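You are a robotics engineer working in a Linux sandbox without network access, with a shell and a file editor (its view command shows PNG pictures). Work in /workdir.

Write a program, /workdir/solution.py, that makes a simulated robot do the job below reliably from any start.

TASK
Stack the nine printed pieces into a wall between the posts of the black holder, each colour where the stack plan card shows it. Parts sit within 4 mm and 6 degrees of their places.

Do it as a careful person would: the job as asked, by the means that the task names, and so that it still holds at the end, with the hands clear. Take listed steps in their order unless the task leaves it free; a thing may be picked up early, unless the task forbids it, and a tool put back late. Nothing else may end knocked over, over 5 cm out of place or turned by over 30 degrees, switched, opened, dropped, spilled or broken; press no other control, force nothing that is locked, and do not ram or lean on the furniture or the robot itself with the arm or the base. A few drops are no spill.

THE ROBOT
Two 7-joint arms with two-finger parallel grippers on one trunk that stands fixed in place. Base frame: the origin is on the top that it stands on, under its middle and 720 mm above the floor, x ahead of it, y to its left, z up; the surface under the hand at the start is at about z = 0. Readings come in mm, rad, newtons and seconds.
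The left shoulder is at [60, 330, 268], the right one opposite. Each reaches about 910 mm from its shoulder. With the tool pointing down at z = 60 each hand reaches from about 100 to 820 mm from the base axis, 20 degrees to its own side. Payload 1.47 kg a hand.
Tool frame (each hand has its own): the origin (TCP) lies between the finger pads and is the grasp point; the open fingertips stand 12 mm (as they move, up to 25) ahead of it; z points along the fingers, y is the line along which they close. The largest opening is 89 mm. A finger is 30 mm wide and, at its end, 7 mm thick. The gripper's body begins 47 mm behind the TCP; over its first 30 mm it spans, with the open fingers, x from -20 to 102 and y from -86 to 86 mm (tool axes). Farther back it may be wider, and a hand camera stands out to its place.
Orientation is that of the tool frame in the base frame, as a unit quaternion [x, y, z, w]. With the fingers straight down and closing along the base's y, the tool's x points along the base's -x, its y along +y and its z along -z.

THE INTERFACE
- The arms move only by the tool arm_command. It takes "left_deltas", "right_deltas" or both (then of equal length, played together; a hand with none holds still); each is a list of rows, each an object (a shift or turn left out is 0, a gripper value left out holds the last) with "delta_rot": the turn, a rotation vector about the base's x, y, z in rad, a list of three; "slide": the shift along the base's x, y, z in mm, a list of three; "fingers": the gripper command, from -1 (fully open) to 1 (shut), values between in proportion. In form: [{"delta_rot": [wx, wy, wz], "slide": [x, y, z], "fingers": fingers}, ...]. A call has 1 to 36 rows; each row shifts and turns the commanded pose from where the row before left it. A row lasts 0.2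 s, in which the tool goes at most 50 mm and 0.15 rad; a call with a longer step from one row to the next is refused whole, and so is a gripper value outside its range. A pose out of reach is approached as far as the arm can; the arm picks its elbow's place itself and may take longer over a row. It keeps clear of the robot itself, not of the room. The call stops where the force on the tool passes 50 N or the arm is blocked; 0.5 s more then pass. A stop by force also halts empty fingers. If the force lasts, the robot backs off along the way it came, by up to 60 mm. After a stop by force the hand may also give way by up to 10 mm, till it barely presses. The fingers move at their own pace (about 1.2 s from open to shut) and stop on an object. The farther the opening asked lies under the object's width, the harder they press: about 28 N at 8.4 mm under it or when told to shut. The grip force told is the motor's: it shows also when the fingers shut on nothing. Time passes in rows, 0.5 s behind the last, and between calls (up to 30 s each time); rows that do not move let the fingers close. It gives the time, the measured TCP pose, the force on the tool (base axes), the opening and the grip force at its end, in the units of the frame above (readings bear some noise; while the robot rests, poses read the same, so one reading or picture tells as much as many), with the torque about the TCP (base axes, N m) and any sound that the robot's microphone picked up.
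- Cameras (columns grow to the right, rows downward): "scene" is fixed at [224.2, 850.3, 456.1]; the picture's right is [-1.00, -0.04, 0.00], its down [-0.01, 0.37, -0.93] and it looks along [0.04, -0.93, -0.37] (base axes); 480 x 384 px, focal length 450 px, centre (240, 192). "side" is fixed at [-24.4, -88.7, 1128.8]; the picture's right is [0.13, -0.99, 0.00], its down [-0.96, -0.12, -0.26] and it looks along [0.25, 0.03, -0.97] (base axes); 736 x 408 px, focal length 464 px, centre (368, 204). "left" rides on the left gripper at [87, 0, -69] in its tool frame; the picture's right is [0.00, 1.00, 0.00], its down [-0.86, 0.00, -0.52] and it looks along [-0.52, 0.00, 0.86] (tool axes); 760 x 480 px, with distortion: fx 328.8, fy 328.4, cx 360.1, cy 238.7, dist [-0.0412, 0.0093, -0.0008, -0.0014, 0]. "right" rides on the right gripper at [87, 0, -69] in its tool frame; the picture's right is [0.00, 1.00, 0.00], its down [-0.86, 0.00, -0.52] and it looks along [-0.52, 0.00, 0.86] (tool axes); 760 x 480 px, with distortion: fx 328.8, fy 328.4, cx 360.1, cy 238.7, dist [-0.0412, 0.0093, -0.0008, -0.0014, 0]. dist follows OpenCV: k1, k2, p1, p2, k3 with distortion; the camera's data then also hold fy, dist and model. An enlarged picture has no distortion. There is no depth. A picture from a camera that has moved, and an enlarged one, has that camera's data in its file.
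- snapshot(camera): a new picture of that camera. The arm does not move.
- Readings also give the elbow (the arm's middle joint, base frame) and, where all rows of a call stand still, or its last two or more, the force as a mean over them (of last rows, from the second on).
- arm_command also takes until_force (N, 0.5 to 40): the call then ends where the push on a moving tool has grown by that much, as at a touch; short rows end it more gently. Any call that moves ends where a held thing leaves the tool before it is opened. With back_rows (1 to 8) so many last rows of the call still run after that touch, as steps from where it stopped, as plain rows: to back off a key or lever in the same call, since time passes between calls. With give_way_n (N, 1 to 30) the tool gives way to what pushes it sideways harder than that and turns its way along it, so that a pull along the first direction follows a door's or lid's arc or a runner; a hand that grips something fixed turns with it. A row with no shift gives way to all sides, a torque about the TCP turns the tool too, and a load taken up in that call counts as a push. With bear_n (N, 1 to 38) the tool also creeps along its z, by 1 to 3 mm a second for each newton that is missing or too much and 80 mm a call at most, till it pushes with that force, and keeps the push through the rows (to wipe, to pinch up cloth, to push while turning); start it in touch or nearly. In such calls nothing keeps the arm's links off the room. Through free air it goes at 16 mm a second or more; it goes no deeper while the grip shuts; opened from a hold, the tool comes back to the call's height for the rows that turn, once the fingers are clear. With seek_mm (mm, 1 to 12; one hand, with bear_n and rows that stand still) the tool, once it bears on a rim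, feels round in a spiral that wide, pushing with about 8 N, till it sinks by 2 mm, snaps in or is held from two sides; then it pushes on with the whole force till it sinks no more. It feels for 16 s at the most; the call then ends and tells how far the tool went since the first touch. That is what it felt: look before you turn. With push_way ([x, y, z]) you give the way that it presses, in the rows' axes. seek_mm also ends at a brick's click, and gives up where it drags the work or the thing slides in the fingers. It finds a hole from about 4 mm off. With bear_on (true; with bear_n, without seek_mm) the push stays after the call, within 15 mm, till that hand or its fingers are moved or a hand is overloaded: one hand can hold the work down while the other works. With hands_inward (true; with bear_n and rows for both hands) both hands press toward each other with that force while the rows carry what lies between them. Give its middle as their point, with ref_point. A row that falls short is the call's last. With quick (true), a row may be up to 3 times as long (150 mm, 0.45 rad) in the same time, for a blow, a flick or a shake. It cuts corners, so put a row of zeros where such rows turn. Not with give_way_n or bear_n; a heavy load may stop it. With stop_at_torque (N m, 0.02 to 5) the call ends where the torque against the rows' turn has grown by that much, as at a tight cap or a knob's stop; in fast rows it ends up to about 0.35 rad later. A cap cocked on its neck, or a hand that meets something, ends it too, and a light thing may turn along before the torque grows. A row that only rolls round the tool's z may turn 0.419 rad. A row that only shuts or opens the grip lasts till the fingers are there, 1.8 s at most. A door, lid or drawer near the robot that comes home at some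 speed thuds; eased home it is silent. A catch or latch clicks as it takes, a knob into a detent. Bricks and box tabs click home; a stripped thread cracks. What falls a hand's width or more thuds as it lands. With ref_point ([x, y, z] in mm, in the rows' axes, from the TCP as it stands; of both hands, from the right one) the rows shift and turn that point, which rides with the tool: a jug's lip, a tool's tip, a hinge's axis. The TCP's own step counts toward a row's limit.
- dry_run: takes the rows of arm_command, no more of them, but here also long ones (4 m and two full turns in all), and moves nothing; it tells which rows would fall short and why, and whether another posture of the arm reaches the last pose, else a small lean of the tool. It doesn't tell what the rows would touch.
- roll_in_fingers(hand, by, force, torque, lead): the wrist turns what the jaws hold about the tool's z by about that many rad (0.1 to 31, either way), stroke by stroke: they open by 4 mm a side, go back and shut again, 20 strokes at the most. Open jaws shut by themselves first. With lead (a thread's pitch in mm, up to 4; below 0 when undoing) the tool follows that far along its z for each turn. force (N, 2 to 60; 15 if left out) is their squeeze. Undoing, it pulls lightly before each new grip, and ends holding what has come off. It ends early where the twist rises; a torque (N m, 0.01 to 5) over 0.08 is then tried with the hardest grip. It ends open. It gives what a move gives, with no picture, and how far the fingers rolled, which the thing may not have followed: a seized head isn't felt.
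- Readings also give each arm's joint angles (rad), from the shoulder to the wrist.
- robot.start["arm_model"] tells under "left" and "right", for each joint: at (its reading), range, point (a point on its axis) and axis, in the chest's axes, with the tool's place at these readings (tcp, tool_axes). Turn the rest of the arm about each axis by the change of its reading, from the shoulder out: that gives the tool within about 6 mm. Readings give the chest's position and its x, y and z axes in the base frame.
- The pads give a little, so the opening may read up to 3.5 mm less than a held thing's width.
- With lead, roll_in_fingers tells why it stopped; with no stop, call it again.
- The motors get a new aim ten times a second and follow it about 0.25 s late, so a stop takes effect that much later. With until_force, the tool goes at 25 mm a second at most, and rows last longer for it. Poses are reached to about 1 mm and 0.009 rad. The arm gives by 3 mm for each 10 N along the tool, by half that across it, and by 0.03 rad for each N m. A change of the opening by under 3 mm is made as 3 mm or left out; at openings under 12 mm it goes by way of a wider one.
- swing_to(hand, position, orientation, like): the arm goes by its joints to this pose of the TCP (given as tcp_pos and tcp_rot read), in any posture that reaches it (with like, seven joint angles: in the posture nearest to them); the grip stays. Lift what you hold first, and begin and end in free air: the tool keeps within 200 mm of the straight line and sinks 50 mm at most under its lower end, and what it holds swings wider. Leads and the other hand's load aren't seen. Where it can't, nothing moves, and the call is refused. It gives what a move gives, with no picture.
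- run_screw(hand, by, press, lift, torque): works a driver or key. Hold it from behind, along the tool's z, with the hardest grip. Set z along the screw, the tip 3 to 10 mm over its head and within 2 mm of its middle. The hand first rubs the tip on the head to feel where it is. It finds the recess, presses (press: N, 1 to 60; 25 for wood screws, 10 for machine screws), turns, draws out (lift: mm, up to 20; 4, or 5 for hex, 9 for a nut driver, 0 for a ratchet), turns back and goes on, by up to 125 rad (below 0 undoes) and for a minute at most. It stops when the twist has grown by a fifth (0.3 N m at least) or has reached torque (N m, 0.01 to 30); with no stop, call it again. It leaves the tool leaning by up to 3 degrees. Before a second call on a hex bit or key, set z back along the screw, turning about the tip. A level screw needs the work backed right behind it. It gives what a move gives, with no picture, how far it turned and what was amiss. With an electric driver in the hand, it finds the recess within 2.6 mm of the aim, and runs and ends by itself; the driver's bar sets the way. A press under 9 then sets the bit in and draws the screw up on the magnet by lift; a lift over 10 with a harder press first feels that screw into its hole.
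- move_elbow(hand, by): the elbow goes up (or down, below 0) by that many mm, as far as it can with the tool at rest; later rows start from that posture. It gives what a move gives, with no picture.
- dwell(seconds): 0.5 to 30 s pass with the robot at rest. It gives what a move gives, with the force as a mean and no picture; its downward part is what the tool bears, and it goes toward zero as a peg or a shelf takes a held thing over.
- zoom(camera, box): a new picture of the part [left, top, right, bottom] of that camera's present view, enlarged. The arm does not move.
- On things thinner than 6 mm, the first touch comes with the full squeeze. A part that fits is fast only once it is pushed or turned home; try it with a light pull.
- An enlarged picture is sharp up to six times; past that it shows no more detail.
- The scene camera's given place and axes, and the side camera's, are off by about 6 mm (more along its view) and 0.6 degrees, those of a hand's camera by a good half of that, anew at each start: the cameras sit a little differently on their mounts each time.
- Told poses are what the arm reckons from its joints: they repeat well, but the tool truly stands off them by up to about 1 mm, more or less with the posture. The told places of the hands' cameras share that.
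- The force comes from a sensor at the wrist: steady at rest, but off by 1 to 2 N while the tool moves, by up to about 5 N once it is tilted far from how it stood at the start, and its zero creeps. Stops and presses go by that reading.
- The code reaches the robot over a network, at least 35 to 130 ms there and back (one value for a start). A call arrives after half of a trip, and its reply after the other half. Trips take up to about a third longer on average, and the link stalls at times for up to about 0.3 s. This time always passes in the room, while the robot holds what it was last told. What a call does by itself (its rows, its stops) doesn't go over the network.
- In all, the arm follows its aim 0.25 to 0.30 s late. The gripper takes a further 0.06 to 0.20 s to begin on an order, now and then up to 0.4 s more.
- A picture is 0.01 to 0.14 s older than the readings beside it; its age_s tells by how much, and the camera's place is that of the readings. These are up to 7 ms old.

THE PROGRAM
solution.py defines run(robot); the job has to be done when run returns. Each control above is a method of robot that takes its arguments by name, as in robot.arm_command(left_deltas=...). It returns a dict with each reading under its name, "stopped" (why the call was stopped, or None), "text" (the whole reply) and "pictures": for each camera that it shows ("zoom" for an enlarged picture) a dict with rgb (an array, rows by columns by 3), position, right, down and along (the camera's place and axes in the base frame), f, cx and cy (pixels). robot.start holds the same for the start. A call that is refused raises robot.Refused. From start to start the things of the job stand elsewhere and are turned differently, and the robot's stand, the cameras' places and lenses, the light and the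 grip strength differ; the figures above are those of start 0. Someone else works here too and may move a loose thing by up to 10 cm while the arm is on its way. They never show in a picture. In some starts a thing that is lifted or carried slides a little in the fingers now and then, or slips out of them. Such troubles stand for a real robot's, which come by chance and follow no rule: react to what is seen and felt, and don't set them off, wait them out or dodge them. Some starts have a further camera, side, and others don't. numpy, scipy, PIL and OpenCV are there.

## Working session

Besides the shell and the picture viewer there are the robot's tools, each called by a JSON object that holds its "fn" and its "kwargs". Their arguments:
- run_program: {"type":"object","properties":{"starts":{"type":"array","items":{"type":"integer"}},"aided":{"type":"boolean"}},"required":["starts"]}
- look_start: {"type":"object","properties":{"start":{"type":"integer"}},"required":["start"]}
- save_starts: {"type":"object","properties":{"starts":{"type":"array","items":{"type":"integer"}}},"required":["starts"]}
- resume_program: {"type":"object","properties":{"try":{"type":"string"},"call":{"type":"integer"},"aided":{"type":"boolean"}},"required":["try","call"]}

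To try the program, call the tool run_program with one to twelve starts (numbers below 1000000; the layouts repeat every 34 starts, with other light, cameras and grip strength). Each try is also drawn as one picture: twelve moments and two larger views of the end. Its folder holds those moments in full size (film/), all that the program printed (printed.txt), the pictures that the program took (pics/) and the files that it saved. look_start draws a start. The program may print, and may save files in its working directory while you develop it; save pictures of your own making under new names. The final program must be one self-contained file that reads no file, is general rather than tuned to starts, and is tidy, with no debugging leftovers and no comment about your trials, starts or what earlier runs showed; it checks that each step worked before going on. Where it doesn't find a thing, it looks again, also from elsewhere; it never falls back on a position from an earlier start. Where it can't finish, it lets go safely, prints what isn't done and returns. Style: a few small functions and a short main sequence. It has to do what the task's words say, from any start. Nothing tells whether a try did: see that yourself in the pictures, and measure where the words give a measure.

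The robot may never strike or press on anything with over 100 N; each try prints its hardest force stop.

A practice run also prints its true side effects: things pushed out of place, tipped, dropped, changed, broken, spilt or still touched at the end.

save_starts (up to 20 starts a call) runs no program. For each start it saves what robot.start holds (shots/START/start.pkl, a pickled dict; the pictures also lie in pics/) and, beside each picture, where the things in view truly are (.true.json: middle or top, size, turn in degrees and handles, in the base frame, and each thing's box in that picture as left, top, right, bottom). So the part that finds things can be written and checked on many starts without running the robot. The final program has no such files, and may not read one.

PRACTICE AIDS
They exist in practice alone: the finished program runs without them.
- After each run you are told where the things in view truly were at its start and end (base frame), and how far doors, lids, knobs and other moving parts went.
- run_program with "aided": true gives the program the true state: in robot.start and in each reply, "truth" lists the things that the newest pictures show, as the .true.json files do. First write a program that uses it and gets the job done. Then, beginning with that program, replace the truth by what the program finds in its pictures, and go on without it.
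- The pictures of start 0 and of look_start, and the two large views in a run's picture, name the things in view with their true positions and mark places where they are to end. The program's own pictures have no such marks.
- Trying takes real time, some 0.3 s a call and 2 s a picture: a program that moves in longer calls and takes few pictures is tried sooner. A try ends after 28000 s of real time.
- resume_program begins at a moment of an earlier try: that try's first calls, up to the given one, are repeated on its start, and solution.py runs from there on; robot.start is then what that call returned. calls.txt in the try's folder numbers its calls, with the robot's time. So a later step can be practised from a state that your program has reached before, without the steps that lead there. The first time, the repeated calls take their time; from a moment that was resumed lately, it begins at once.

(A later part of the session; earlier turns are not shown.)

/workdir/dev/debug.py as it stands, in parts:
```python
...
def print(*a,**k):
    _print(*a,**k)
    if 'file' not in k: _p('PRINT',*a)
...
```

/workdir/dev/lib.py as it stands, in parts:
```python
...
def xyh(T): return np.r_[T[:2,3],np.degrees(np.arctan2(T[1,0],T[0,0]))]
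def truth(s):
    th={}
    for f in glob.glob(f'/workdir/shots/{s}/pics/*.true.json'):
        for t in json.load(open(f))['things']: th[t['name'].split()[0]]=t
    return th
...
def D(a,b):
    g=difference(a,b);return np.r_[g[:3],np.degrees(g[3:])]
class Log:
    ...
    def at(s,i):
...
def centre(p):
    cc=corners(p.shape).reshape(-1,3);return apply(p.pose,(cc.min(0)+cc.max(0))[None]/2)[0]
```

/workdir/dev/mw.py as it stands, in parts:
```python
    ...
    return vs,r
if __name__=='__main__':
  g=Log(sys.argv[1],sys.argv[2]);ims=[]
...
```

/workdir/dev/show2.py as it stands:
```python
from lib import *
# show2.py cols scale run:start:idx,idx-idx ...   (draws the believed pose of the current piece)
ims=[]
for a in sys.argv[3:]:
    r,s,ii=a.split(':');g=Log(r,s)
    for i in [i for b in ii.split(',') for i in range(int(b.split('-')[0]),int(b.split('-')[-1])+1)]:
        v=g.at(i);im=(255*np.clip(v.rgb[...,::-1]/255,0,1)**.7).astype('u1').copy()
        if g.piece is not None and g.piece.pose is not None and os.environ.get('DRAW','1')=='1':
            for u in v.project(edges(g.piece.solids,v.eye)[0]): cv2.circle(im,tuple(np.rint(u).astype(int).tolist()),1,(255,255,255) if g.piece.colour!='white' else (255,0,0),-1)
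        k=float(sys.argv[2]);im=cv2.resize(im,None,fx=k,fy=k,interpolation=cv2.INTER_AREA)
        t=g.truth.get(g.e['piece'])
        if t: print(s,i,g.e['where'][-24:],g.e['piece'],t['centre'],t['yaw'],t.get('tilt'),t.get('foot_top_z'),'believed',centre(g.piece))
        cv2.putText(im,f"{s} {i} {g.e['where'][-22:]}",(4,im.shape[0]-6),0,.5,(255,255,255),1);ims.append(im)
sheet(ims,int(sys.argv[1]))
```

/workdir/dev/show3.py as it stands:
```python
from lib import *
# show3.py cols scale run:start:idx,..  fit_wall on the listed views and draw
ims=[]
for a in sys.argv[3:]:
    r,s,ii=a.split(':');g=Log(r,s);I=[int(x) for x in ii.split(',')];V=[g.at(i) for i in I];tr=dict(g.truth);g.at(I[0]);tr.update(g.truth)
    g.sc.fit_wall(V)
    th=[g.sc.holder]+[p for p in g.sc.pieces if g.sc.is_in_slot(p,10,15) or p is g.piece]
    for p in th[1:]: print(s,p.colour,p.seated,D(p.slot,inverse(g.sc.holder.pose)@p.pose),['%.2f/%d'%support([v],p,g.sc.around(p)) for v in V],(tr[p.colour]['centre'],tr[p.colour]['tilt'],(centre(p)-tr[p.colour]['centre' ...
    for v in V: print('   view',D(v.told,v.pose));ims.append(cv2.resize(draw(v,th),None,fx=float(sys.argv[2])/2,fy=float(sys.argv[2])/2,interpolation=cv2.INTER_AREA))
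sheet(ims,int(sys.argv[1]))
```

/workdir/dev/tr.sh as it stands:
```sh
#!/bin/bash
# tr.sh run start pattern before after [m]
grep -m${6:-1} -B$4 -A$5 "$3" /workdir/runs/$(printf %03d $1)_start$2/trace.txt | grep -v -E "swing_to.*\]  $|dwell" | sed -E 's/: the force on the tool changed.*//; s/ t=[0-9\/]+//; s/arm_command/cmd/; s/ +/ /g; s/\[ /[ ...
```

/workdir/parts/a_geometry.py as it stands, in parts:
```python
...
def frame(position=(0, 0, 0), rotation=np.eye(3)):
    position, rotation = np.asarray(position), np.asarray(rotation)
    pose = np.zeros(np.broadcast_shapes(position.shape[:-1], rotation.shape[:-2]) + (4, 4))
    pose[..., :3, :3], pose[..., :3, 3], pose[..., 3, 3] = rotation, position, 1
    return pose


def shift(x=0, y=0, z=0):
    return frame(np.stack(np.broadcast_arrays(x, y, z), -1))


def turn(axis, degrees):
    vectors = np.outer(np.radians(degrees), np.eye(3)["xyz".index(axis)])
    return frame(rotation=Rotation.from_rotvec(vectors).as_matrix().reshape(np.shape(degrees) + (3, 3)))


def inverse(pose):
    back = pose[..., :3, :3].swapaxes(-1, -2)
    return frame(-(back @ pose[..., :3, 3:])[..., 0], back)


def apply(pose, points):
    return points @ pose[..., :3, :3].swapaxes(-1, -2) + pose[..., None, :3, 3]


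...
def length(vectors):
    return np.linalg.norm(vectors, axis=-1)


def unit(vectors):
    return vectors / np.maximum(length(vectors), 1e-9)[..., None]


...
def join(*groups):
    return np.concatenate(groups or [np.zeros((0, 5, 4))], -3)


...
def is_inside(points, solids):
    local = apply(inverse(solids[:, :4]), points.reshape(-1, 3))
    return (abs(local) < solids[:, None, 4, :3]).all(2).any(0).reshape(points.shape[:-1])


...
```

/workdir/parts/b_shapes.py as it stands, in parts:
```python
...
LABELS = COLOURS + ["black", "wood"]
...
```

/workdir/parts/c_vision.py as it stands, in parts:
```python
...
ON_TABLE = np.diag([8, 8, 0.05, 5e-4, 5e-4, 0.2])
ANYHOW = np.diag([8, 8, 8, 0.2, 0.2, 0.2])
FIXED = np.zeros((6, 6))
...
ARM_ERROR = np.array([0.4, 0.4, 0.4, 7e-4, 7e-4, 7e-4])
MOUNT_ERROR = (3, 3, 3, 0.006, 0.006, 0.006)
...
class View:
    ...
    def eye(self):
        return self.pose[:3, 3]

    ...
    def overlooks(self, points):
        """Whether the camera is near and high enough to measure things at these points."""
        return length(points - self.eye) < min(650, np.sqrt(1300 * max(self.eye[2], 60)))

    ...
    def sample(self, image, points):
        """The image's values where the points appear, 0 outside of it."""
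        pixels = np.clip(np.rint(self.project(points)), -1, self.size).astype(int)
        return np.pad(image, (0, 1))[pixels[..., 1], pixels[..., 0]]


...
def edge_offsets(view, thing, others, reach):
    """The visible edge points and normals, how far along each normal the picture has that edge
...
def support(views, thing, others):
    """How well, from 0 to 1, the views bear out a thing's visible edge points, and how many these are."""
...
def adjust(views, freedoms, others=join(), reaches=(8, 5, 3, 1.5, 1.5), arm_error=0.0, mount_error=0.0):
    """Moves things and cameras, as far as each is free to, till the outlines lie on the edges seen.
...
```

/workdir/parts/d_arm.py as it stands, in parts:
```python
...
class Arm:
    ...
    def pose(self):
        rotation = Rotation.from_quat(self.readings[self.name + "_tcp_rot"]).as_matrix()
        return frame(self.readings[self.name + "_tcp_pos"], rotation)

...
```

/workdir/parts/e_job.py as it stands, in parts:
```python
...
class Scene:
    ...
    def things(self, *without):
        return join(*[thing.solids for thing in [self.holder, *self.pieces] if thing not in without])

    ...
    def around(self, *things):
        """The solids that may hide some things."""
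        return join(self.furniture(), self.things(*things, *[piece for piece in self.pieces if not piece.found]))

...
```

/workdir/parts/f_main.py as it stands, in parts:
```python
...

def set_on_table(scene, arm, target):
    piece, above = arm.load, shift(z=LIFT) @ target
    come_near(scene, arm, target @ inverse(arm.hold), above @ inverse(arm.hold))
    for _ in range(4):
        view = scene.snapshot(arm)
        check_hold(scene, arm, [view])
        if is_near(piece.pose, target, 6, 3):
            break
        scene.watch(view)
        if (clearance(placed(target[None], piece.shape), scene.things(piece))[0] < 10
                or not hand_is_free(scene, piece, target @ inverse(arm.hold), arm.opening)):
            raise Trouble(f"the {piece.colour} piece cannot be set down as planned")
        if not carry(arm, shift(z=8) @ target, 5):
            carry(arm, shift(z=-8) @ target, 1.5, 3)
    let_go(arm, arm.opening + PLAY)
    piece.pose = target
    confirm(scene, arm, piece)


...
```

View /workdir/dev/m.png

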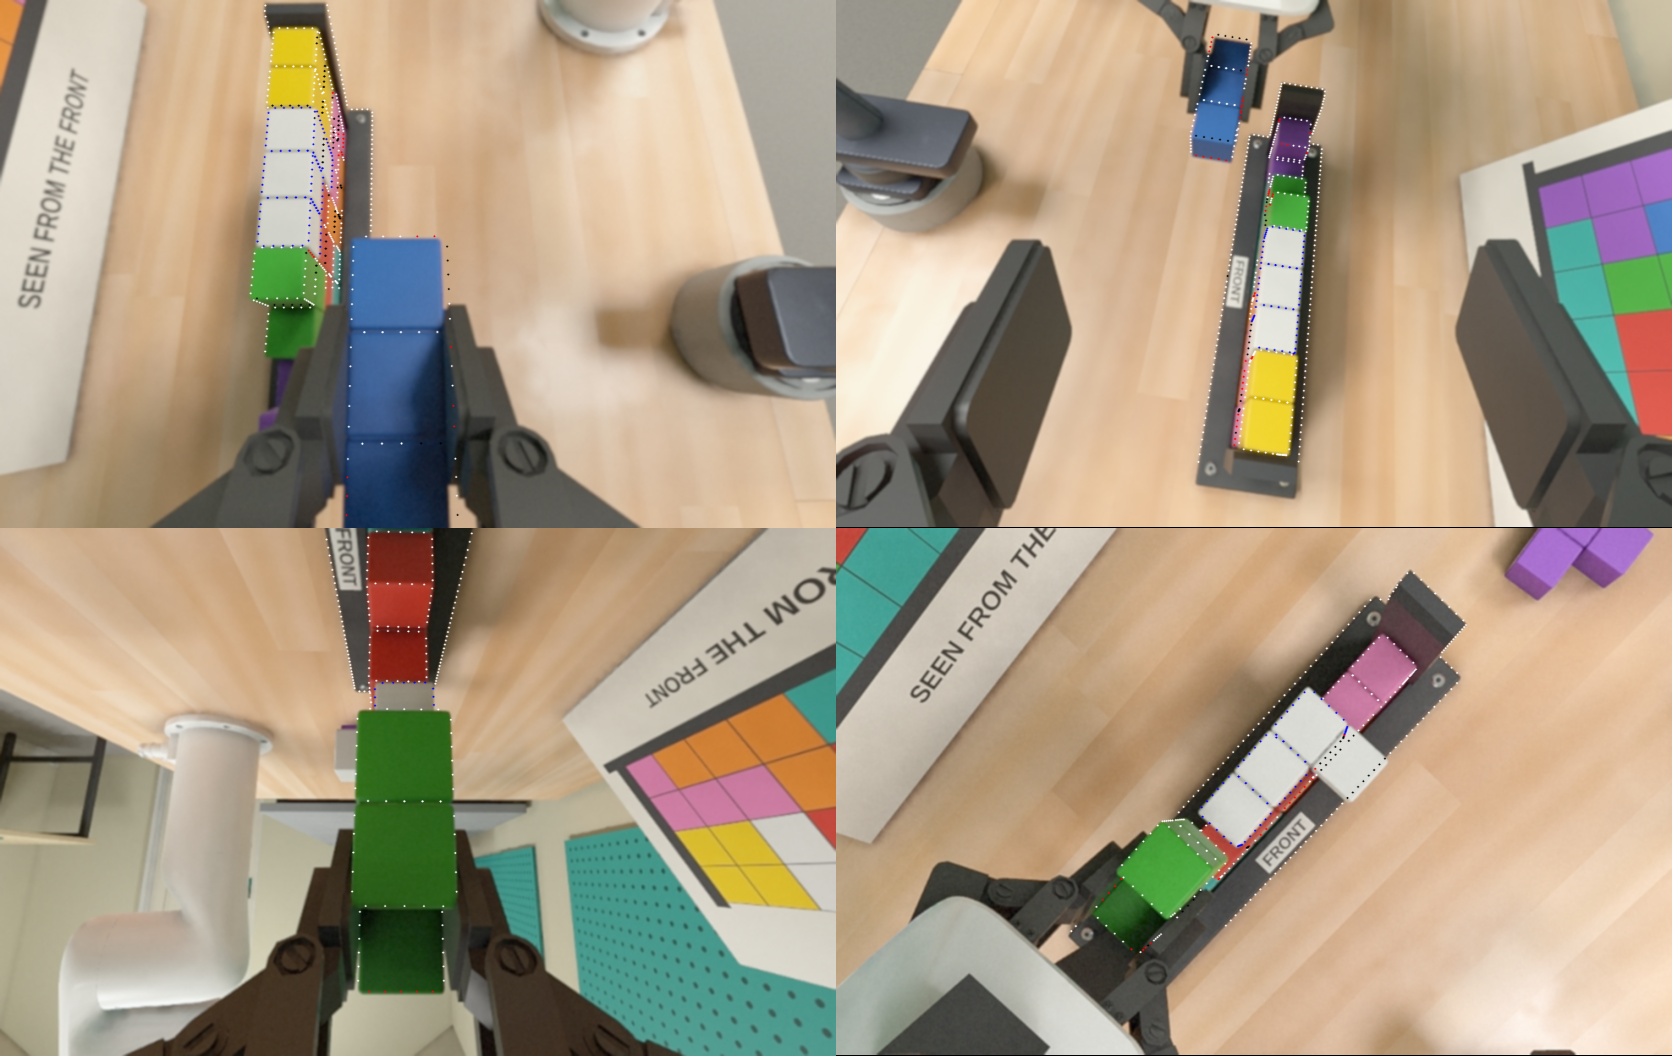

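```bash
cd /workdir/dev
cat > t14.py <<'E'
from lib import *
import lib
from scipy.spatial.transform import Rotation as Ro
O=frame(rotation=Ro.create_group('O').as_matrix())
def rivals(shape):
    c=shape[:,:3,3];out={}
    for R in O:
        r=apply(R,c)
        for a in c:
            for b in r:
                m=r+a-b
                if (length(m[:,None]-c).min(1)<1).sum()==3: out[tuple(sorted(map(tuple,np.rint(m-c[0]).astype(int))))]=shift(*(a-b))@R
    return list(out.values())
def percube(v,p,others):
    pts,n,off,noise=edge_offsets(v,p,others,1.5);S=p.solids
    if not len(pts): return None
    m=np.nan_to_num(1/(1+(off/noise/2)**4))
    d=length(pts[:,None]-S[:,:3,3]);cube=d.argmin(1);shared=np.sort(d,1)[:,1]-d.min(1)<2
    loc=(pts-S[cube,:3,3])@p.pose[:3,:3];way=unit(v.eye-pts)@p.pose[:3,:3]
    P=pts[:,None]+(np.sign(loc)[:,:,None]*np.eye(3)*3-np.sign(loc)[:,None]*(1-np.eye(3))*2)@p.pose[:3,:3].T
    slant=np.where((abs(loc)>12.4)&~is_inside(P,S),np.sign(loc)*way,-1).max(1)
    inner=np.array(LABELS)[v.sample(v.labels,pts-3*n)]
    return np.c_[cube,m,slant,shared,inner==p.colour,noise]
if __name__=='__main__':
  R=[]
  for st in sys.argv[2:]:
    g=Log(13,st);RV={c:rivals(p.shape) for c,p in g.P.items()}
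    for i,e in enumerate(g.L):
        if e['where'].endswith('set_on_table') or 'measure' in e['where'] and i%3: continue
        v=g.at(i)
        for c,p in g.P.items():
            if p.pose is None or c not in g.truth or not v.overlooks(p.pose[:3,3]) or length(centre(p)-g.truth[c]['centre'])>4: continue
            o=g.sc.around(p)
            if support([v],p,o)[1]<30: continue
            t=replace(p);adjust([v],{t:ON_TABLE if p.pose[2,3]<57 and not p.seated else ANYHOW/6},o,(3,1.5,1.5))
            R.append((st,i,e['where'],c,p.seated,percube(v,t,o),[percube(v,replace(t,pose=t.pose@r),o) for r in RV[c] if apply(t.pose@r,p.shape[:,:3,3])[:,2].min()>10]))
  pickle.dump(R,open(f'/tmp/pc{sys.argv[1]}.pkl','wb'))
E
time (python t14.py 0 1032 1033 1035 1036 1037 1038 & python t14.py 1 1039 1040 1041 1042 1043 1044; wait)
cat > t15.py <<'E'
from lib import *
R=pickle.load(open('/tmp/pc0.pkl','rb'))+pickle.load(open('/tmp/pc1.pkl','rb'));print(len(R))
def weak(a,sl,th,sh):
    if a is None: return 0
    k=(a[:,2]>sl)&((a[:,3]==0)|sh);return np.bincount(a[k,0].astype(int),a[k,1]-th,4).min()
for name,sel in(('table',[r for r in R if not r[4] and 'measure' not in r[2]]),('inspect',[r for r in R if r[4] and 'inspect' in r[2]]),('wall',[r for r in R if r[4] and 'measure' in r[2]])):
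  print(name,len(sel))
  for sl,th,sh in((0,.5,True),(.3,.5,True),(.3,.5,False),(.3,.4,False),(.3,.6,False)):
    t=np.array([weak(r[5],sl,th,sh) for r in sel]);w=np.array([weak(a,sl,th,sh) for r in sel for a in r[6]])
    print(' ',sl,th,sh,'true',np.percentile(t,[0,.5,2,10,50]),'rival',np.percentile(w,[20,50,80,95,99,100]))
  for sl in(0,.2,.3,.4): print('  share',sl,np.percentile([r[5][r[5][:,2]>sl,1].mean() for r in sel if (r[5][:,2]>sl).sum()>30],[0,1,5,20,50])*100)
E
python t15.py
```

```text
2871
table 1092
  0 0.5 True true [-19.  -11.7  -5.2   0.    7.4] rival [-12.5  -7.9  -1.8   0.    3.5   7.5]
  0.3 0.5 True true [-19.  -11.2  -4.9   0.    5.4] rival [-11.   -6.1  -1.1   0.    2.5   6.1]
  0.3 0.5 False true [-12.   -8.4  -5.4   0.    2. ] rival [-11.2  -7.   -1.7   0.    0.2   4.9]
  0.3 0.4 False true [-9.2 -5.9 -3.   0.   2.4] rival [-8.4 -4.8 -0.8  0.   1.7  5.9]
  0.3 0.6 False true [-14.8 -11.   -7.3  -0.3   1.5] rival [-14.2  -9.1  -2.8   0.    0.    3.9]
  share 0 [ 3.1 33.8 51.4 87.7 94. ]
  share 0.2 [ 3.1 29.8 51.5 88.7 94.9]
  share 0.3 [ 3.1 28.  52.1 89.5 95.5]
  share 0.4 [ 3.1 27.9 52.1 90.3 96.3]
inspect 395
  0 0.5 True true [-3.3 -3.  -1.   2.   6.5] rival [-8.8 -0.7  2.5  6.   8.6 11.8]
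  0.3 0.5 True true [-3.3 -3.  -1.2  1.2  6. ] rival [-6.9 -0.6  2.4  5.7  7.9 11.8]
  0.3 0.5 False true [-4.5 -3.  -1.   0.   2.5] rival [-7.1 -1.   0.1  3.   5.3  7.9]
  0.3 0.4 False true [-3.4 -2.4 -0.4  0.   3. ] rival [-4.8  0.   1.1  4.1  6.6  9.7]
  0.3 0.6 False true [-5.6 -3.7 -1.9  0.   2. ] rival [-9.7 -2.4  0.   2.1  3.9  6.1]
  share 0 [45.5 61.7 73.9 87.5 93.3]
  share 0.2 [45.5 61.7 73.8 87.6 93.4]
  share 0.3 [45.5 63.1 75.7 88.  93.7]
  share 0.4 [45.5 63.  82.2 90.6 95.4]
wall 758
  0 0.5 True true [-3.  -2.7 -1.5  0.   4.8] rival [-8.5 -0.7  2.5  6.8 10.8 14.6]
  0.3 0.5 True true [-2.  -1.5 -0.4  0.   4.3] rival [-6.6 -0.3  2.3  6.6 10.3 14.6]
  0.3 0.5 False true [-4.5 -3.  -2.5 -0.4  0. ] rival [-7.  -1.   0.   3.   5.9  9. ]
  0.3 0.4 False true [-3.4 -2.4 -2.   0.   0.6] rival [-4.8  0.   0.1  4.   7.1 10.8]
  0.3 0.6 False true [-5.6 -4.4 -3.1 -1.1  0. ] rival [-9.6 -2.   0.   2.1  4.6  7.2]
  share 0 [36.7 57.  73.6 87.8 94.9]
  share 0.2 [45.4 68.2 79.7 90.  95.9]
  share 0.3 [64.  73.5 82.4 91.1 96.7]
  share 0.4 [64.  73.4 82.7 91.4 97. ]
real	2m27.311s
user	4m30.265s
sys	0m0.770s
```

```bash
cd /workdir/dev; cat >> t15.py <<'E'
for r in R:
    if not r[4] and 'measure' not in r[2] and weak(r[5],.3,.5,True)<-2.5: print(r[0],r[1],r[2][-16:],r[3],'%.1f %.2f/%d'%(weak(r[5],.3,.5,True),r[5][:,1].mean(),len(r[5])),end=' | ')
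print()
for r in R:
    if not r[4] and 'measure' not in r[2] and r[6] and max(weak(a,.3,.5,False) for a in r[6])>1.5: print(r[0],r[1],r[2][-16:],r[3],'%.1f %.1f'%(weak(r[5],.3,.5,False),max(weak(a,.3,.5,False) for a in r[6])),end=' | ')
E
python t15.py | tail -2
```

```text
1033 3 alibrate/look_at red -5.2 0.40/75 | 1033 3 alibrate/look_at white -4.0 0.47/171 | 1033 55 k/search/look_at white -3.4 0.50/84 | 1033 55 k/search/look_at yellow -3.4 0.47/155 | 1033 57 k/search/look_at blue -3.3 0.47/89 | 1035 1 alibrate/look_at white -4.9 0.49/78 | 1035 4 alibrate/look_at white -3.9 0.42/52 | 1035 98 pick/confirm blue -6.3 0.39/122 | 1036 3 alibrate/look_at teal -8.4 0.34/152 | 1036 3 alibrate/look_at yellow -3.5 0.42/65 | 1036 5 alibrate/look_at teal -7.9 0.23/162 | 1036 5 alibrate/look_at white -12.5 0.16/63 | 1036 5 alibrate/look_at yellow -19.0 0.03/128 | 1036 6 alibrate/look_at orange -3.9 0.47/163 | 1036 6 alibrate/look_at red -15.5 0.17/147 | 1036 6 alibrate/look_at white -4.2 0.28/51 | 1036 7 alibrate/look_at blue -10.2 0.36/150 | 1036 28 ect_wall/look_at orange -2.5 0.84/88 | 1037 3 alibrate/look_at white -3.0 0.81/90 | 1037 5 alibrate/look_at yellow -10.8 0.30/114 | 1037 110 ect_wall/look_at green -3.0 0.82/161 | 1038 3 alibrate/look_at teal -10.2 0.36/111 | 1038 3 alibrate/look_at white -10.5 0.27/111 | 1038 4 alibrate/look_at orange -3.7 0.46/108 | 1039 1 alibrate/look_at red -6.1 0.36/65 | 1039 1 alibrate/look_at white -3.6 0.42/160 | 1039 4 alibrate/look_at teal -2.6 0.51/147 | 1039 4 alibrate/look_at orange -14.1 0.34/152 | 1039 5 alibrate/look_at blue -10.6 0.27/150 | 1039 74 pick/confirm purple -2.6 0.56/152 | 1040 2 alibrate/look_at orange -4.9 0.34/57 | 1040 3 alibrate/look_at pink -9.2 0.42/90 | 1040 4 alibrate/look_at green -4.8 0.40/145 | 1040 5 alibrate/look_at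 yellow -4.8 0.64/155 | 1041 5 alibrate/look_at red -5.5 0.42/161 | 1041 5 alibrate/look_at white -7.4 0.38/154 | 1041 6 alibrate/look_at orange -11.5 0.29/154 | 1041 7 alibrate/look_at yellow -7.0 0.35/155 | 1042 5 alibrate/look_at green -2.9 0.47/135 | 1042 112 pick/confirm purple -4.6 0.50/90 | 1043 2 alibrate/look_at white -14.7 0.22/155 | 1043 3 alibrate/look_at teal -5.3 0.38/152 | 1044 4 alibrate/look_at red -4.3 0.48/161 | 1044 5 alibrate/look_at teal -2.9 0.39/162 | 1044 5 alibrate/look_at orange -3.0 0.55/76 | 
1032 40 on_table/confirm orange 5.6 2.7 | 1032 141 on_table/confirm blue 2.5 1.6 | 1032 150 ect_wall/look_at pink 2.5 3.0 | 1035 45 on_table/confirm red 2.5 2.7 | 1035 114 on_table/confirm purple 2.5 2.5 | 1036 32 on_table/confirm orange 5.8 2.7 | 1036 129 on_table/confirm purple 2.5 2.9 | 1037 72 on_table/confirm white 3.5 2.1 | 1037 73 pick/confirm purple 1.9 2.0 | 1038 142 on_table/confirm blue 2.5 4.9 | 1039 28 on_table/confirm orange 5.9 3.0 | 1040 4 alibrate/look_at orange 0.4 2.1 | 1042 12 on_table/confirm teal 4.5 2.2 | 1042 55 on_table/confirm pink 6.0 1.9 | 1042 111 on_table/confirm purple 2.5 3.4 | 1043 117 on_table/confirm purple 2.5 2.7 | 1043 130 on_table/confirm blue 2.5 4.9 | 1043 138 ect_wall/look_at pink 2.6 3.0 | 1043 139 ect_wall/look_at pink -0.0 1.7 | 
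```

```bash
cd /workdir/dev; cat > t16.py <<'E'
from lib import *
# watcher directions
for d in sorted(glob.glob('/workdir/runs/%03d_start*'%int(sys.argv[1]))):
    L=pickle.load(open(d+'/log.pkl','rb'));out=[];last=None
    for i,e in enumerate(L):
        z=not np.any(e['pic'].get('dist',0))
        if z and e['piece']!=last or 'inspect' in e['where'] and i>len(L)-3:
            last=e['piece'];p=apply(inverse(e['holder']),np.array([e['pic']['position']]))[0]-(0,0,80)
            out.append('%s%d:%+d'%(last[:2] if z else 'IN',i,np.degrees(np.arcsin(p[1]/length(p)))))
    print(d[-4:],xyh(e['holder']).round(),*out)
E
python t16.py 13; cd ..; dev/tr.sh 13 1036 "teal piece did not" 62 6
```

```text
1032 [333. -50. -90.] te26:+51 or43:+36 re60:-55 pi77:-56 wh92:+2 gr105:+38 ye118:+40 pu131:-50 bl144:-5 IN160:-58 IN161:+29
1033 [ 377.  189. -135.] te16:+51 or29:+49 re42:+54 pi76:+44 wh89:+13 gr102:+46 ye115:+43 IN134:-52 IN135:+28
1035 [332. -50. -90.] te18:+52 or35:-54 re48:-48 pi65:+44 wh78:+37 gr91:-30 ye104:+39 pu117:-42 bl130:-10 IN137:-58 IN138:+25
1036 [283. -51. -90.] te20:+54 or35:+53 re48:+49 pi65:+49 wh93:+30 gr106:+42 ye119:+39 pu132:+39 bl160:+44 IN167:-53 IN168:+22
1037 [282. -50. -90.] te20:+44 or37:+53 re50:+38 pi75:+44 wh90:+51 gr103:-3 wh114:+41 gr123:+21 ye140:+37 pu153:-52 bl166:+40 IN175:-46 IN176:+26
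1038 [332. 300. -90.] te14:+55 or27:+43 re40:-23 pi63:-38 wh93:+1 gr106:+43 ye119:+40 pu132:+41 bl145:-11 IN152:-48 IN153:+27
1039 [282. -50. -90.] te18:+50 or31:-57 re44:+44 pi63:+50 wh76:+50 gr89:-50 ye102:+36 pu115:-52 bl128:+42 IN135:-44 IN136:+30
1040 [ 377.  190. -135.] te16:+51 or29:+46 re46:+48 pi59:+39 wh76:+39 gr89:+0 ye102:+34 pu119:+54 bl136:+51 IN143:-54 IN144:+26
1041 [282. -50. -90.] te20:+52 or37:+48 re50:+41 pi67:+42 wh80:+40 gr93:+46 ye106:+44 pu119:+37 bl145:+48 IN152:-51 IN153:+28
1042 [332. -49. -90.] te19:+46 or32:-56 re45:-48 pi62:-51 wh75:+41 gr88:+47 ye101:+34 pu114:+40 bl127:-53 IN134:-49 IN135:+27
1043 [332. 200. -90.] te14:+44 or31:-47 re44:+52 pi68:-72 wh81:-51 gr94:+45 ye107:+38 pu120:+53 bl133:+1 IN149:-57 IN150:+22
1044 [332. -50. -90.] te19:+57 or32:+55 re45:-52 pi62:-56 wh75:+45 gr88:-8 ye101:+46 pu114:+43 bl127:-42 IN134:-57 IN135:+24
 slide [1.33 49.55 49.43] err [-0.23 0.25 -0.03 0. 0.15 -0.06]
 #70 pic 17 snapshot set_on_table/confirm
PLAN teal left cost 4.3 at [362.35 329.89 13.5 ] tilt 0 w 27 -> wall 0
 #72 pic 18 snapshot pick/confirm
 #73 left cmd w=43.2 F=[0.1 0.4 0.4]  slide [0.74 1.09 -9.71] err [0.06 0.31 0.01 -0. -0.16 -0.05]
 #74 left cmd w=43.2 F=[0. 0.4 0.4]  slide [-0.06 -0.31 -60.01] err [-0.04 -0.09 -1.09 0. 0. -0.05]
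 #75 left cmd w=27.1 F=[0.2 0.3 0.7] 
 #76 left cmd w=27.1 F=[0.3 0.6 0. ] 
 slide [0.04 0.09 50.99] err [-0.94 0.11 -0.39 0. 0. -0.05]
 #82 pic 19 snapshot set_in_wall/measure_wall
 #83 pic 20 zoom set_in_wall/measure_wall
 wall
 HOLD True [2.38 -0.6 -3. 0.01 0.37 -0.44] 0.85 206
 wall
 MEASURE 2 slot off [10.38 -59.45 31.07 -0.08 -0.37 0.2 ] vs truth [1.96 -0.78 2.64]
 #84 left cmd w=27.1 F=[-0.3 0.7 -0.1]  slide [-0.57 2.26 -2.65] err [0.67 -0.56 0.45 0.12 0.08 0.2 ]
 #85 left cmd w=27.1 F=[0. 0.4 -0.1]  slide [59.33 0.58 -10.45] err [0.17 -0.18 0.25 0.12 0.08 0.2 ]
 entry [0. -0.2]
 #86 left cmd w=27.1 F=[0.1 0.4 0. ]  slide [-0.17 8.18 -0.25] err [-0.03 0.02 -0.35 0.12 0.08 0.36]
 #88 pic 21 snapshot set_in_wall/measure_wall
 #89 pic 22 zoom set_in_wall/measure_wall
 wall
 HOLD True [0.14 -0.26 1.26 -0.11 0.14 0.25] 0.69 187
 wall
 MEASURE 2 slot off [0.11 0.8 17.48 -0.24 -0.35 -0.16] vs truth [1.67 0.47 2.06]
 entry [0. -0.2]
 #90 left cmd w=27.1 F=[0.1 0.1 0.1]  slide [-0.89 -0.02 3.01] err [-0.51 0.02 0.09 -0.35 -0.24 -0.16]
 #91 left cmd w=27.1 F=[0.4 0.3 1.8]  slide [0.51 -0.03 -18.78] err [-0.01 -0.37 1.08 -0.11 -0.16 0. ]
 #92 left cmd w=27.1 F=[0. 0.8 1.2] stopped in row 2 (left hand) slide [0.01 0.37 -2.08] err [-0.21 0.03 1.98 -0.19 -0.08 0. ]
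 #93 left cmd w=27.1 F=[-0.1 0.4 0.7] stopped in row 4 (left hand) slide [0.21 -0.03 -6.98] err [-0.01 -0.67 7.08 -0.03 -0.08 -0.24]
 #95 pic 23 snapshot set_in_wall/measure_wall
 #96 pic 24 zoom set_in_wall/measure_wall
 wall tea? 0.67/180
 HOLD True [-0.04 0.39 1.03 -0.01 -0.01 0.09] 0.75 173
 wall tea? 0.78/171
 MEASURE 2 slot off [-0.42 0.27 2.28 0.04 0.83 -0.22] vs truth [2.14 0.95 0.85]
 #97 left cmd w=43.7 F=[0.2 0.6 0.5] 
 #98 left cmd w=43.7 F=[0.2 0.4 0.1] 
 slide [-0.4 -1.69 69.79] err [-0.3 -0.31 0.21 0.16 0.16 0. ]
 #100 pic 25 snapshot set_in_wall/measure_wall
 #101 pic 26 zoom set_in_wall/measure_wall
 wall tea? 0.90/255
 wall tea? 0.91/255
 MEASURE 2 slot off [0.02 -0.04 4.29 0.24 -0.25 -0.16] vs truth [1.59 0.64 3.86]
PRINT Trying again: the teal piece did not go into its place
 #105 left cmd w=88.8 F=[0.7 0.7 0.2] 
 #107 pic 27 snapshot take_stock/inspect_wall/look_at
```

```bash
cd /workdir; grep -h MOUNT runs/013_*/trace.txt | sed -E 's/ +/ /g'; grep -n "pic .*calib" runs/013_start1036/trace.txt | wc -l; cd dev; python show3.py 2 1.1 13:1036:25,26 13:1036:27,28
```

```text
MOUNT left [-0.22 0.73 10.24 0.3 -0.21 0.06] holder [334.15 -49.86 -0. 0.01 -0.01 -89.9 ]
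MOUNT right [-0.37 -3.11 -3.05 -0.05 -0.24 0.09] holder [332.7 -50.43 -0. 0.01 -0.01 -90.04]
MOUNT left [ 2.28 0.92 -0.74 0.05 0.09 -0.01] holder [ 376.82 189.76 -0.01 -0.01 -0. -135.14]
MOUNT right [-3.37 -1.45 0.84 -0.15 -0.21 0.36] holder [ 376.53 189.21 -0.03 -0.02 -0.01 -135.16]
MOUNT left [-3.34 1.66 3.75 0.22 0.14 -0.09] holder [333.82 -51.29 -0. 0.02 -0.04 -90. ]
MOUNT right [-3.17 -0.71 -4.08 0.03 -0.02 0.03] holder [332.41 -50.01 -0. 0.01 -0.01 -89.96]
MOUNT left [-1.02 -0.62 -0.57 0.23 -0.3 -0.04] holder [279.72 -50.15 -0.02 0.02 -0.01 -90.04]
MOUNT right [-3.3 0.6 -0.13 0.39 -0.24 -0.12] holder [282.69 -50.57 -0.01 -0.01 -0.01 -89.98]
MOUNT left [-3.11 0.59 0.14 0.07 0.49 -0.45] holder [283.07 -48.9 -0.01 0.01 -0.01 -90.01]
MOUNT right [ 0. -1.81 1.45 -0.13 0.07 0.3 ] holder [282.1 -50.21 -0. 0. -0. -89.95]
MOUNT left [ 0.03 -2. -1.79 0.11 -0.01 0.02] holder [330.75 299.95 -0.01 0.01 -0.01 -89.89]
MOUNT right [ 1.57 -2.27 -6.34 -0.11 0.22 0.01] holder [331.59 300. 0. 0.01 -0. -89.97]
MOUNT left [ 1.44 -2.25 -3.26 -0.07 -0.04 -0.17] holder [281.86 -51. -0.01 0.02 -0.01 -89.93]
MOUNT right [ 0.68 0.32 5.1 -0.1 -0.24 -0.05] holder [281.6 -50.28 -0. 0.02 -0.01 -90.09]
MOUNT left [-1.74 0.29 -4.73 -0.53 -0. -0.39] holder [ 376.1 190.84 -0.01 -0.01 0.01 -135.03]
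MOUNT right [0.08 1.71 5.09 0.43 0.07 0.2 ] holder [ 376.7 189.78 -0.02 0. 0.01 -135.26]
MOUNT left [ 1.78 2.72 2.74 -0.21 0.35 -0.09] holder [282.81 -48.62 -0.01 0.01 -0. -89.83]
MOUNT right [-4.4 -1.13 1.22 0.33 -0.22 0.18] holder [282.21 -49.52 -0. 0.02 -0.01 -89.85]
MOUNT left [ 0.7 0.32 2.52 -0.28 -0.29 -0.03] holder [331.55 -49.43 -0.01 -0.01 -0.01 -89.96]
MOUNT right [ 3.61 -1.35 2.1 -0.1 -0.28 -0.43] holder [332.37 -48.91 -0. 0.03 -0.02 -89.89]
MOUNT left [-0.31 -3.44 -1.7 -0.23 -0.32 0.29] holder [333.13 200.98 -0.03 0.02 -0.01 -90.06]
MOUNT right [-3.52 -0.1 1.68 0.39 0.01 0.03] holder [332.19 199.85 -0.03 0.02 -0.01 -90.02]
MOUNT left [ 1.98 -1.7 1.91 0.06 0.34 0.03] holder [332.01 -50.8 -0.04 0.02 -0.01 -89.95]
MOUNT right [ 5.19 -2.14 1.55 -0.09 -0.24 0.13] holder [332.05 -49.68 -0. 0.02 -0.02 -89.93]
6
1036 teal False [-0.  -0.5  3.7  0.3 -0.2 -0.2] ['0.95/103', '0.88/152'] ([282.0, -7.0, 22.0], 90, array([1.5, 0.1, 3.3]))
   view [ 2.  -0.2  0.8  0.  -0.1 -0.1]
   view [ 0.7 -0.4  0.7 -0.   0.   0. ]
1036 teal False [-1.2  0.4  3.1 -1.4 -0.  -0. ] ['0.69/152', '0.94/152'] ([282.0, -7.0, 22.0], 90, array([0.3, 1. , 2.7]))
   view [ 2.1 -0.5 -0.1 -0.1 -0.1  0. ]
   view [ 2.  -0.7  0.2 -0.  -0.1  0. ]
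```

View /workdir/dev/m.png

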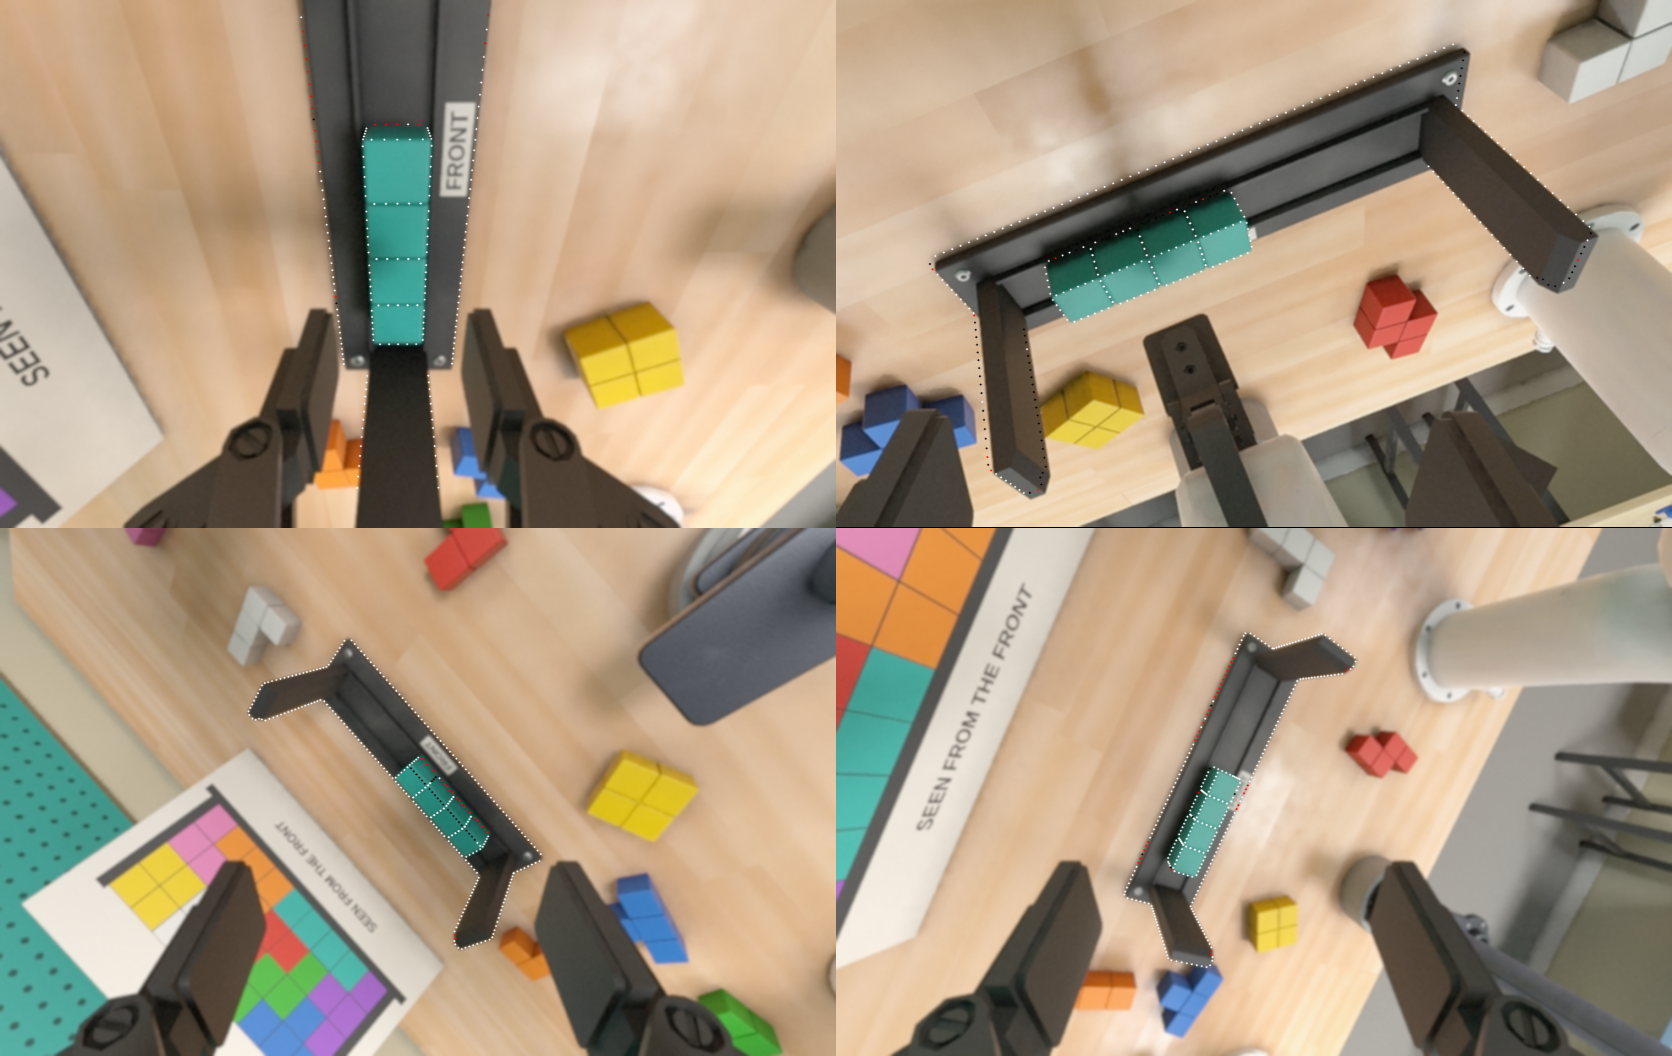

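```bash
cd /workdir/dev; cat > t17.py <<'E'
from lib import *
np.set_printoptions(precision=2,sign=' ',floatmode='fixed')
H=[(282,-50,-90),(332,-50,-90),(332,200,-90),(332,300,-90),(376.1,188.9,-135),(376.1,-188.9,-45)]
def trueH(T):
    h=min(H,key=lambda h:length(xyh(T)-h));return shift(*h[:2])@turn('z',h[2])
if __name__=='__main__':
 for st in sys.argv[2:]:
  g=Log(sys.argv[1],st);M={}
  for name in('left','right'):
    I=[i for i,e in enumerate(g.L) if e['arm']==name and ('look_at' in e['where'] or 'measure' in e['where'] and 'measure' not in g.L[i-2]['where'])]
    m0=[e for e in g.L if e['arm']==name][-1]['mount'];V=[]
    for i in I: g.L[i]['mount']=m0;v=g.at(i);v.blockers=join(v.blockers,g.sc.things(g.sc.holder));V.append(v)
    h=g.sc.holder;h.pose=trueH(h.pose)
    m=adjust(V,{h:FIXED},join(),(8,6,5,4,3,2,1.5,1.5),ARM_ERROR*2,MOUNT_ERROR);M[name]=m0@m
    c=h.pose[:3,3]+(0,0,50);res=np.array([apply(v.pose@inverse(v.told@m),c[None])[0]-c for v in V])
    print(st,name[0],len(V),'corr',D(np.eye(4),m),'resid sd',res.std(0),'max',abs(res).max(0),'sup %.2f'%support(V,h,join())[0],flush=True)
  pickle.dump(M,open(f'/tmp/mount{st}.pkl','wb'))
E
(python t17.py 13 1032 1033 1035 1036 1037 1038 & python t17.py 13 1039 1040 1041 1042 1043 1044; wait) | sort
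```

```text
1032 l 18 corr [ 1.59  0.48 -0.54  0.04 -0.12  0.06] resid sd [ 0.78  0.61  0.83] max [ 3.76  1.40  3.11] sup 0.94
1032 r 22 corr [-0.47 -0.31 -0.33  0.01  0.05 -0.01] resid sd [ 0.27  0.36  1.02] max [ 0.98  1.22  4.47] sup 0.90
1033 l 23 corr [ 0.08 -0.78 -0.24 -0.17 -0.09 -0.07] resid sd [ 0.71  0.54  0.65] max [ 2.30  1.06  2.02] sup 0.96
1033 r 20 corr [-0.02  0.61 -0.50  0.03 -0.08 -0.20] resid sd [ 0.37  0.39  1.20] max [ 0.87  1.00  4.69] sup 0.93
1035 l 14 corr [ 0.87 -0.27 -0.25 -0.19  0.04  0.01] resid sd [ 0.66  0.76  1.21] max [ 2.29  1.82  3.47] sup 0.90
1035 r 14 corr [-0.45  0.06 -0.23  0.07 -0.03  0.00] resid sd [ 0.96  0.34  0.39] max [ 3.51  0.73  0.75] sup 0.96
1036 l 19 corr [-1.35  0.42 -1.09  0.15  0.13 -0.01] resid sd [ 1.03  0.65  1.50] max [ 3.06  1.53  3.71] sup 0.88
1036 r 21 corr [-0.47 -0.30 -0.74  0.02 -0.10  0.01] resid sd [ 0.64  0.41  1.07] max [ 1.37  1.04  2.85] sup 0.89
1037 l 16 corr [-0.13  0.00 -0.40 -0.03  0.08  0.05] resid sd [ 0.50  0.51  1.37] max [ 1.34  1.83  4.26] sup 0.88
1037 r 23 corr [ 0.63 -0.30 -0.21  0.01 -0.07  0.05] resid sd [ 0.19  0.27  0.29] max [ 0.43  0.74  0.64] sup 0.96
1038 l 23 corr [ 0.05  0.14 -0.14 -0.05 -0.05  0.09] resid sd [ 0.33  0.33  0.34] max [ 1.82  0.93  0.61] sup 0.98
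1038 r 13 corr [ 0.13  0.01 -0.20  0.10 -0.01  0.07] resid sd [ 0.80  0.87  1.49] max [ 1.46  1.54  3.39] sup 0.93
1039 l 14 corr [-0.05  0.92 -0.42  0.00  0.02 -0.01] resid sd [ 0.58  0.52  1.34] max [ 1.37  1.32  3.77] sup 0.90
1039 r 16 corr [ 0.19 -0.10  0.16 -0.00  0.05 -0.08] resid sd [ 0.23  0.34  0.38] max [ 0.56  0.58  0.66] sup 0.93
1040 l 13 corr [ 0.34  0.38  0.14 -0.03  0.06 -0.01] resid sd [ 0.62  0.80  0.33] max [ 1.26  3.37  0.56] sup 0.98
1040 r 13 corr [-1.08  0.99 -1.74  0.00 -0.01 -0.14] resid sd [ 0.70  0.88  1.82] max [ 1.77  2.09  3.18] sup 0.83
1041 l 15 corr [ 0.69 -1.32 -0.38 -0.22 -0.01  0.13] resid sd [ 0.85  0.78  1.28] max [ 2.82  2.12  3.84] sup 0.88
1041 r 17 corr [-0.44  0.25 -0.69  0.03 -0.07  0.14] resid sd [ 0.89  0.59  1.26] max [ 2.80  1.31  3.65] sup 0.90
1042 l 12 corr [ 0.29 -0.05 -0.17 -0.08 -0.01  0.05] resid sd [ 0.38  0.34  0.84] max [ 1.09  1.12  2.78] sup 0.94
1042 r 17 corr [-0.54  0.19 -0.55  0.00 -0.05  0.04] resid sd [ 0.76  0.61  1.45] max [ 1.76  1.11  4.98] sup 0.95
1043 l 20 corr [-1.01  0.02 -0.19 -0.07  0.17 -0.02] resid sd [ 0.17  0.41  0.31] max [ 1.23  1.34  0.76] sup 0.97
1043 r 15 corr [ 0.26 -0.06 -0.30 -0.11 -0.08  0.02] resid sd [ 0.65  0.31  1.20] max [ 2.69  0.81  4.53] sup 0.94
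1044 l 14 corr [ 0.46  0.25 -0.48 -0.03 -0.00  0.04] resid sd [ 0.30  0.29  1.01] max [ 0.74  0.71  3.38] sup 0.93
1044 r 14 corr [ 0.08 -0.01 -0.22 -0.03 -0.02  0.07] resid sd [ 0.28  0.49  0.40] max [ 0.83  1.04  0.74] sup 0.97
```

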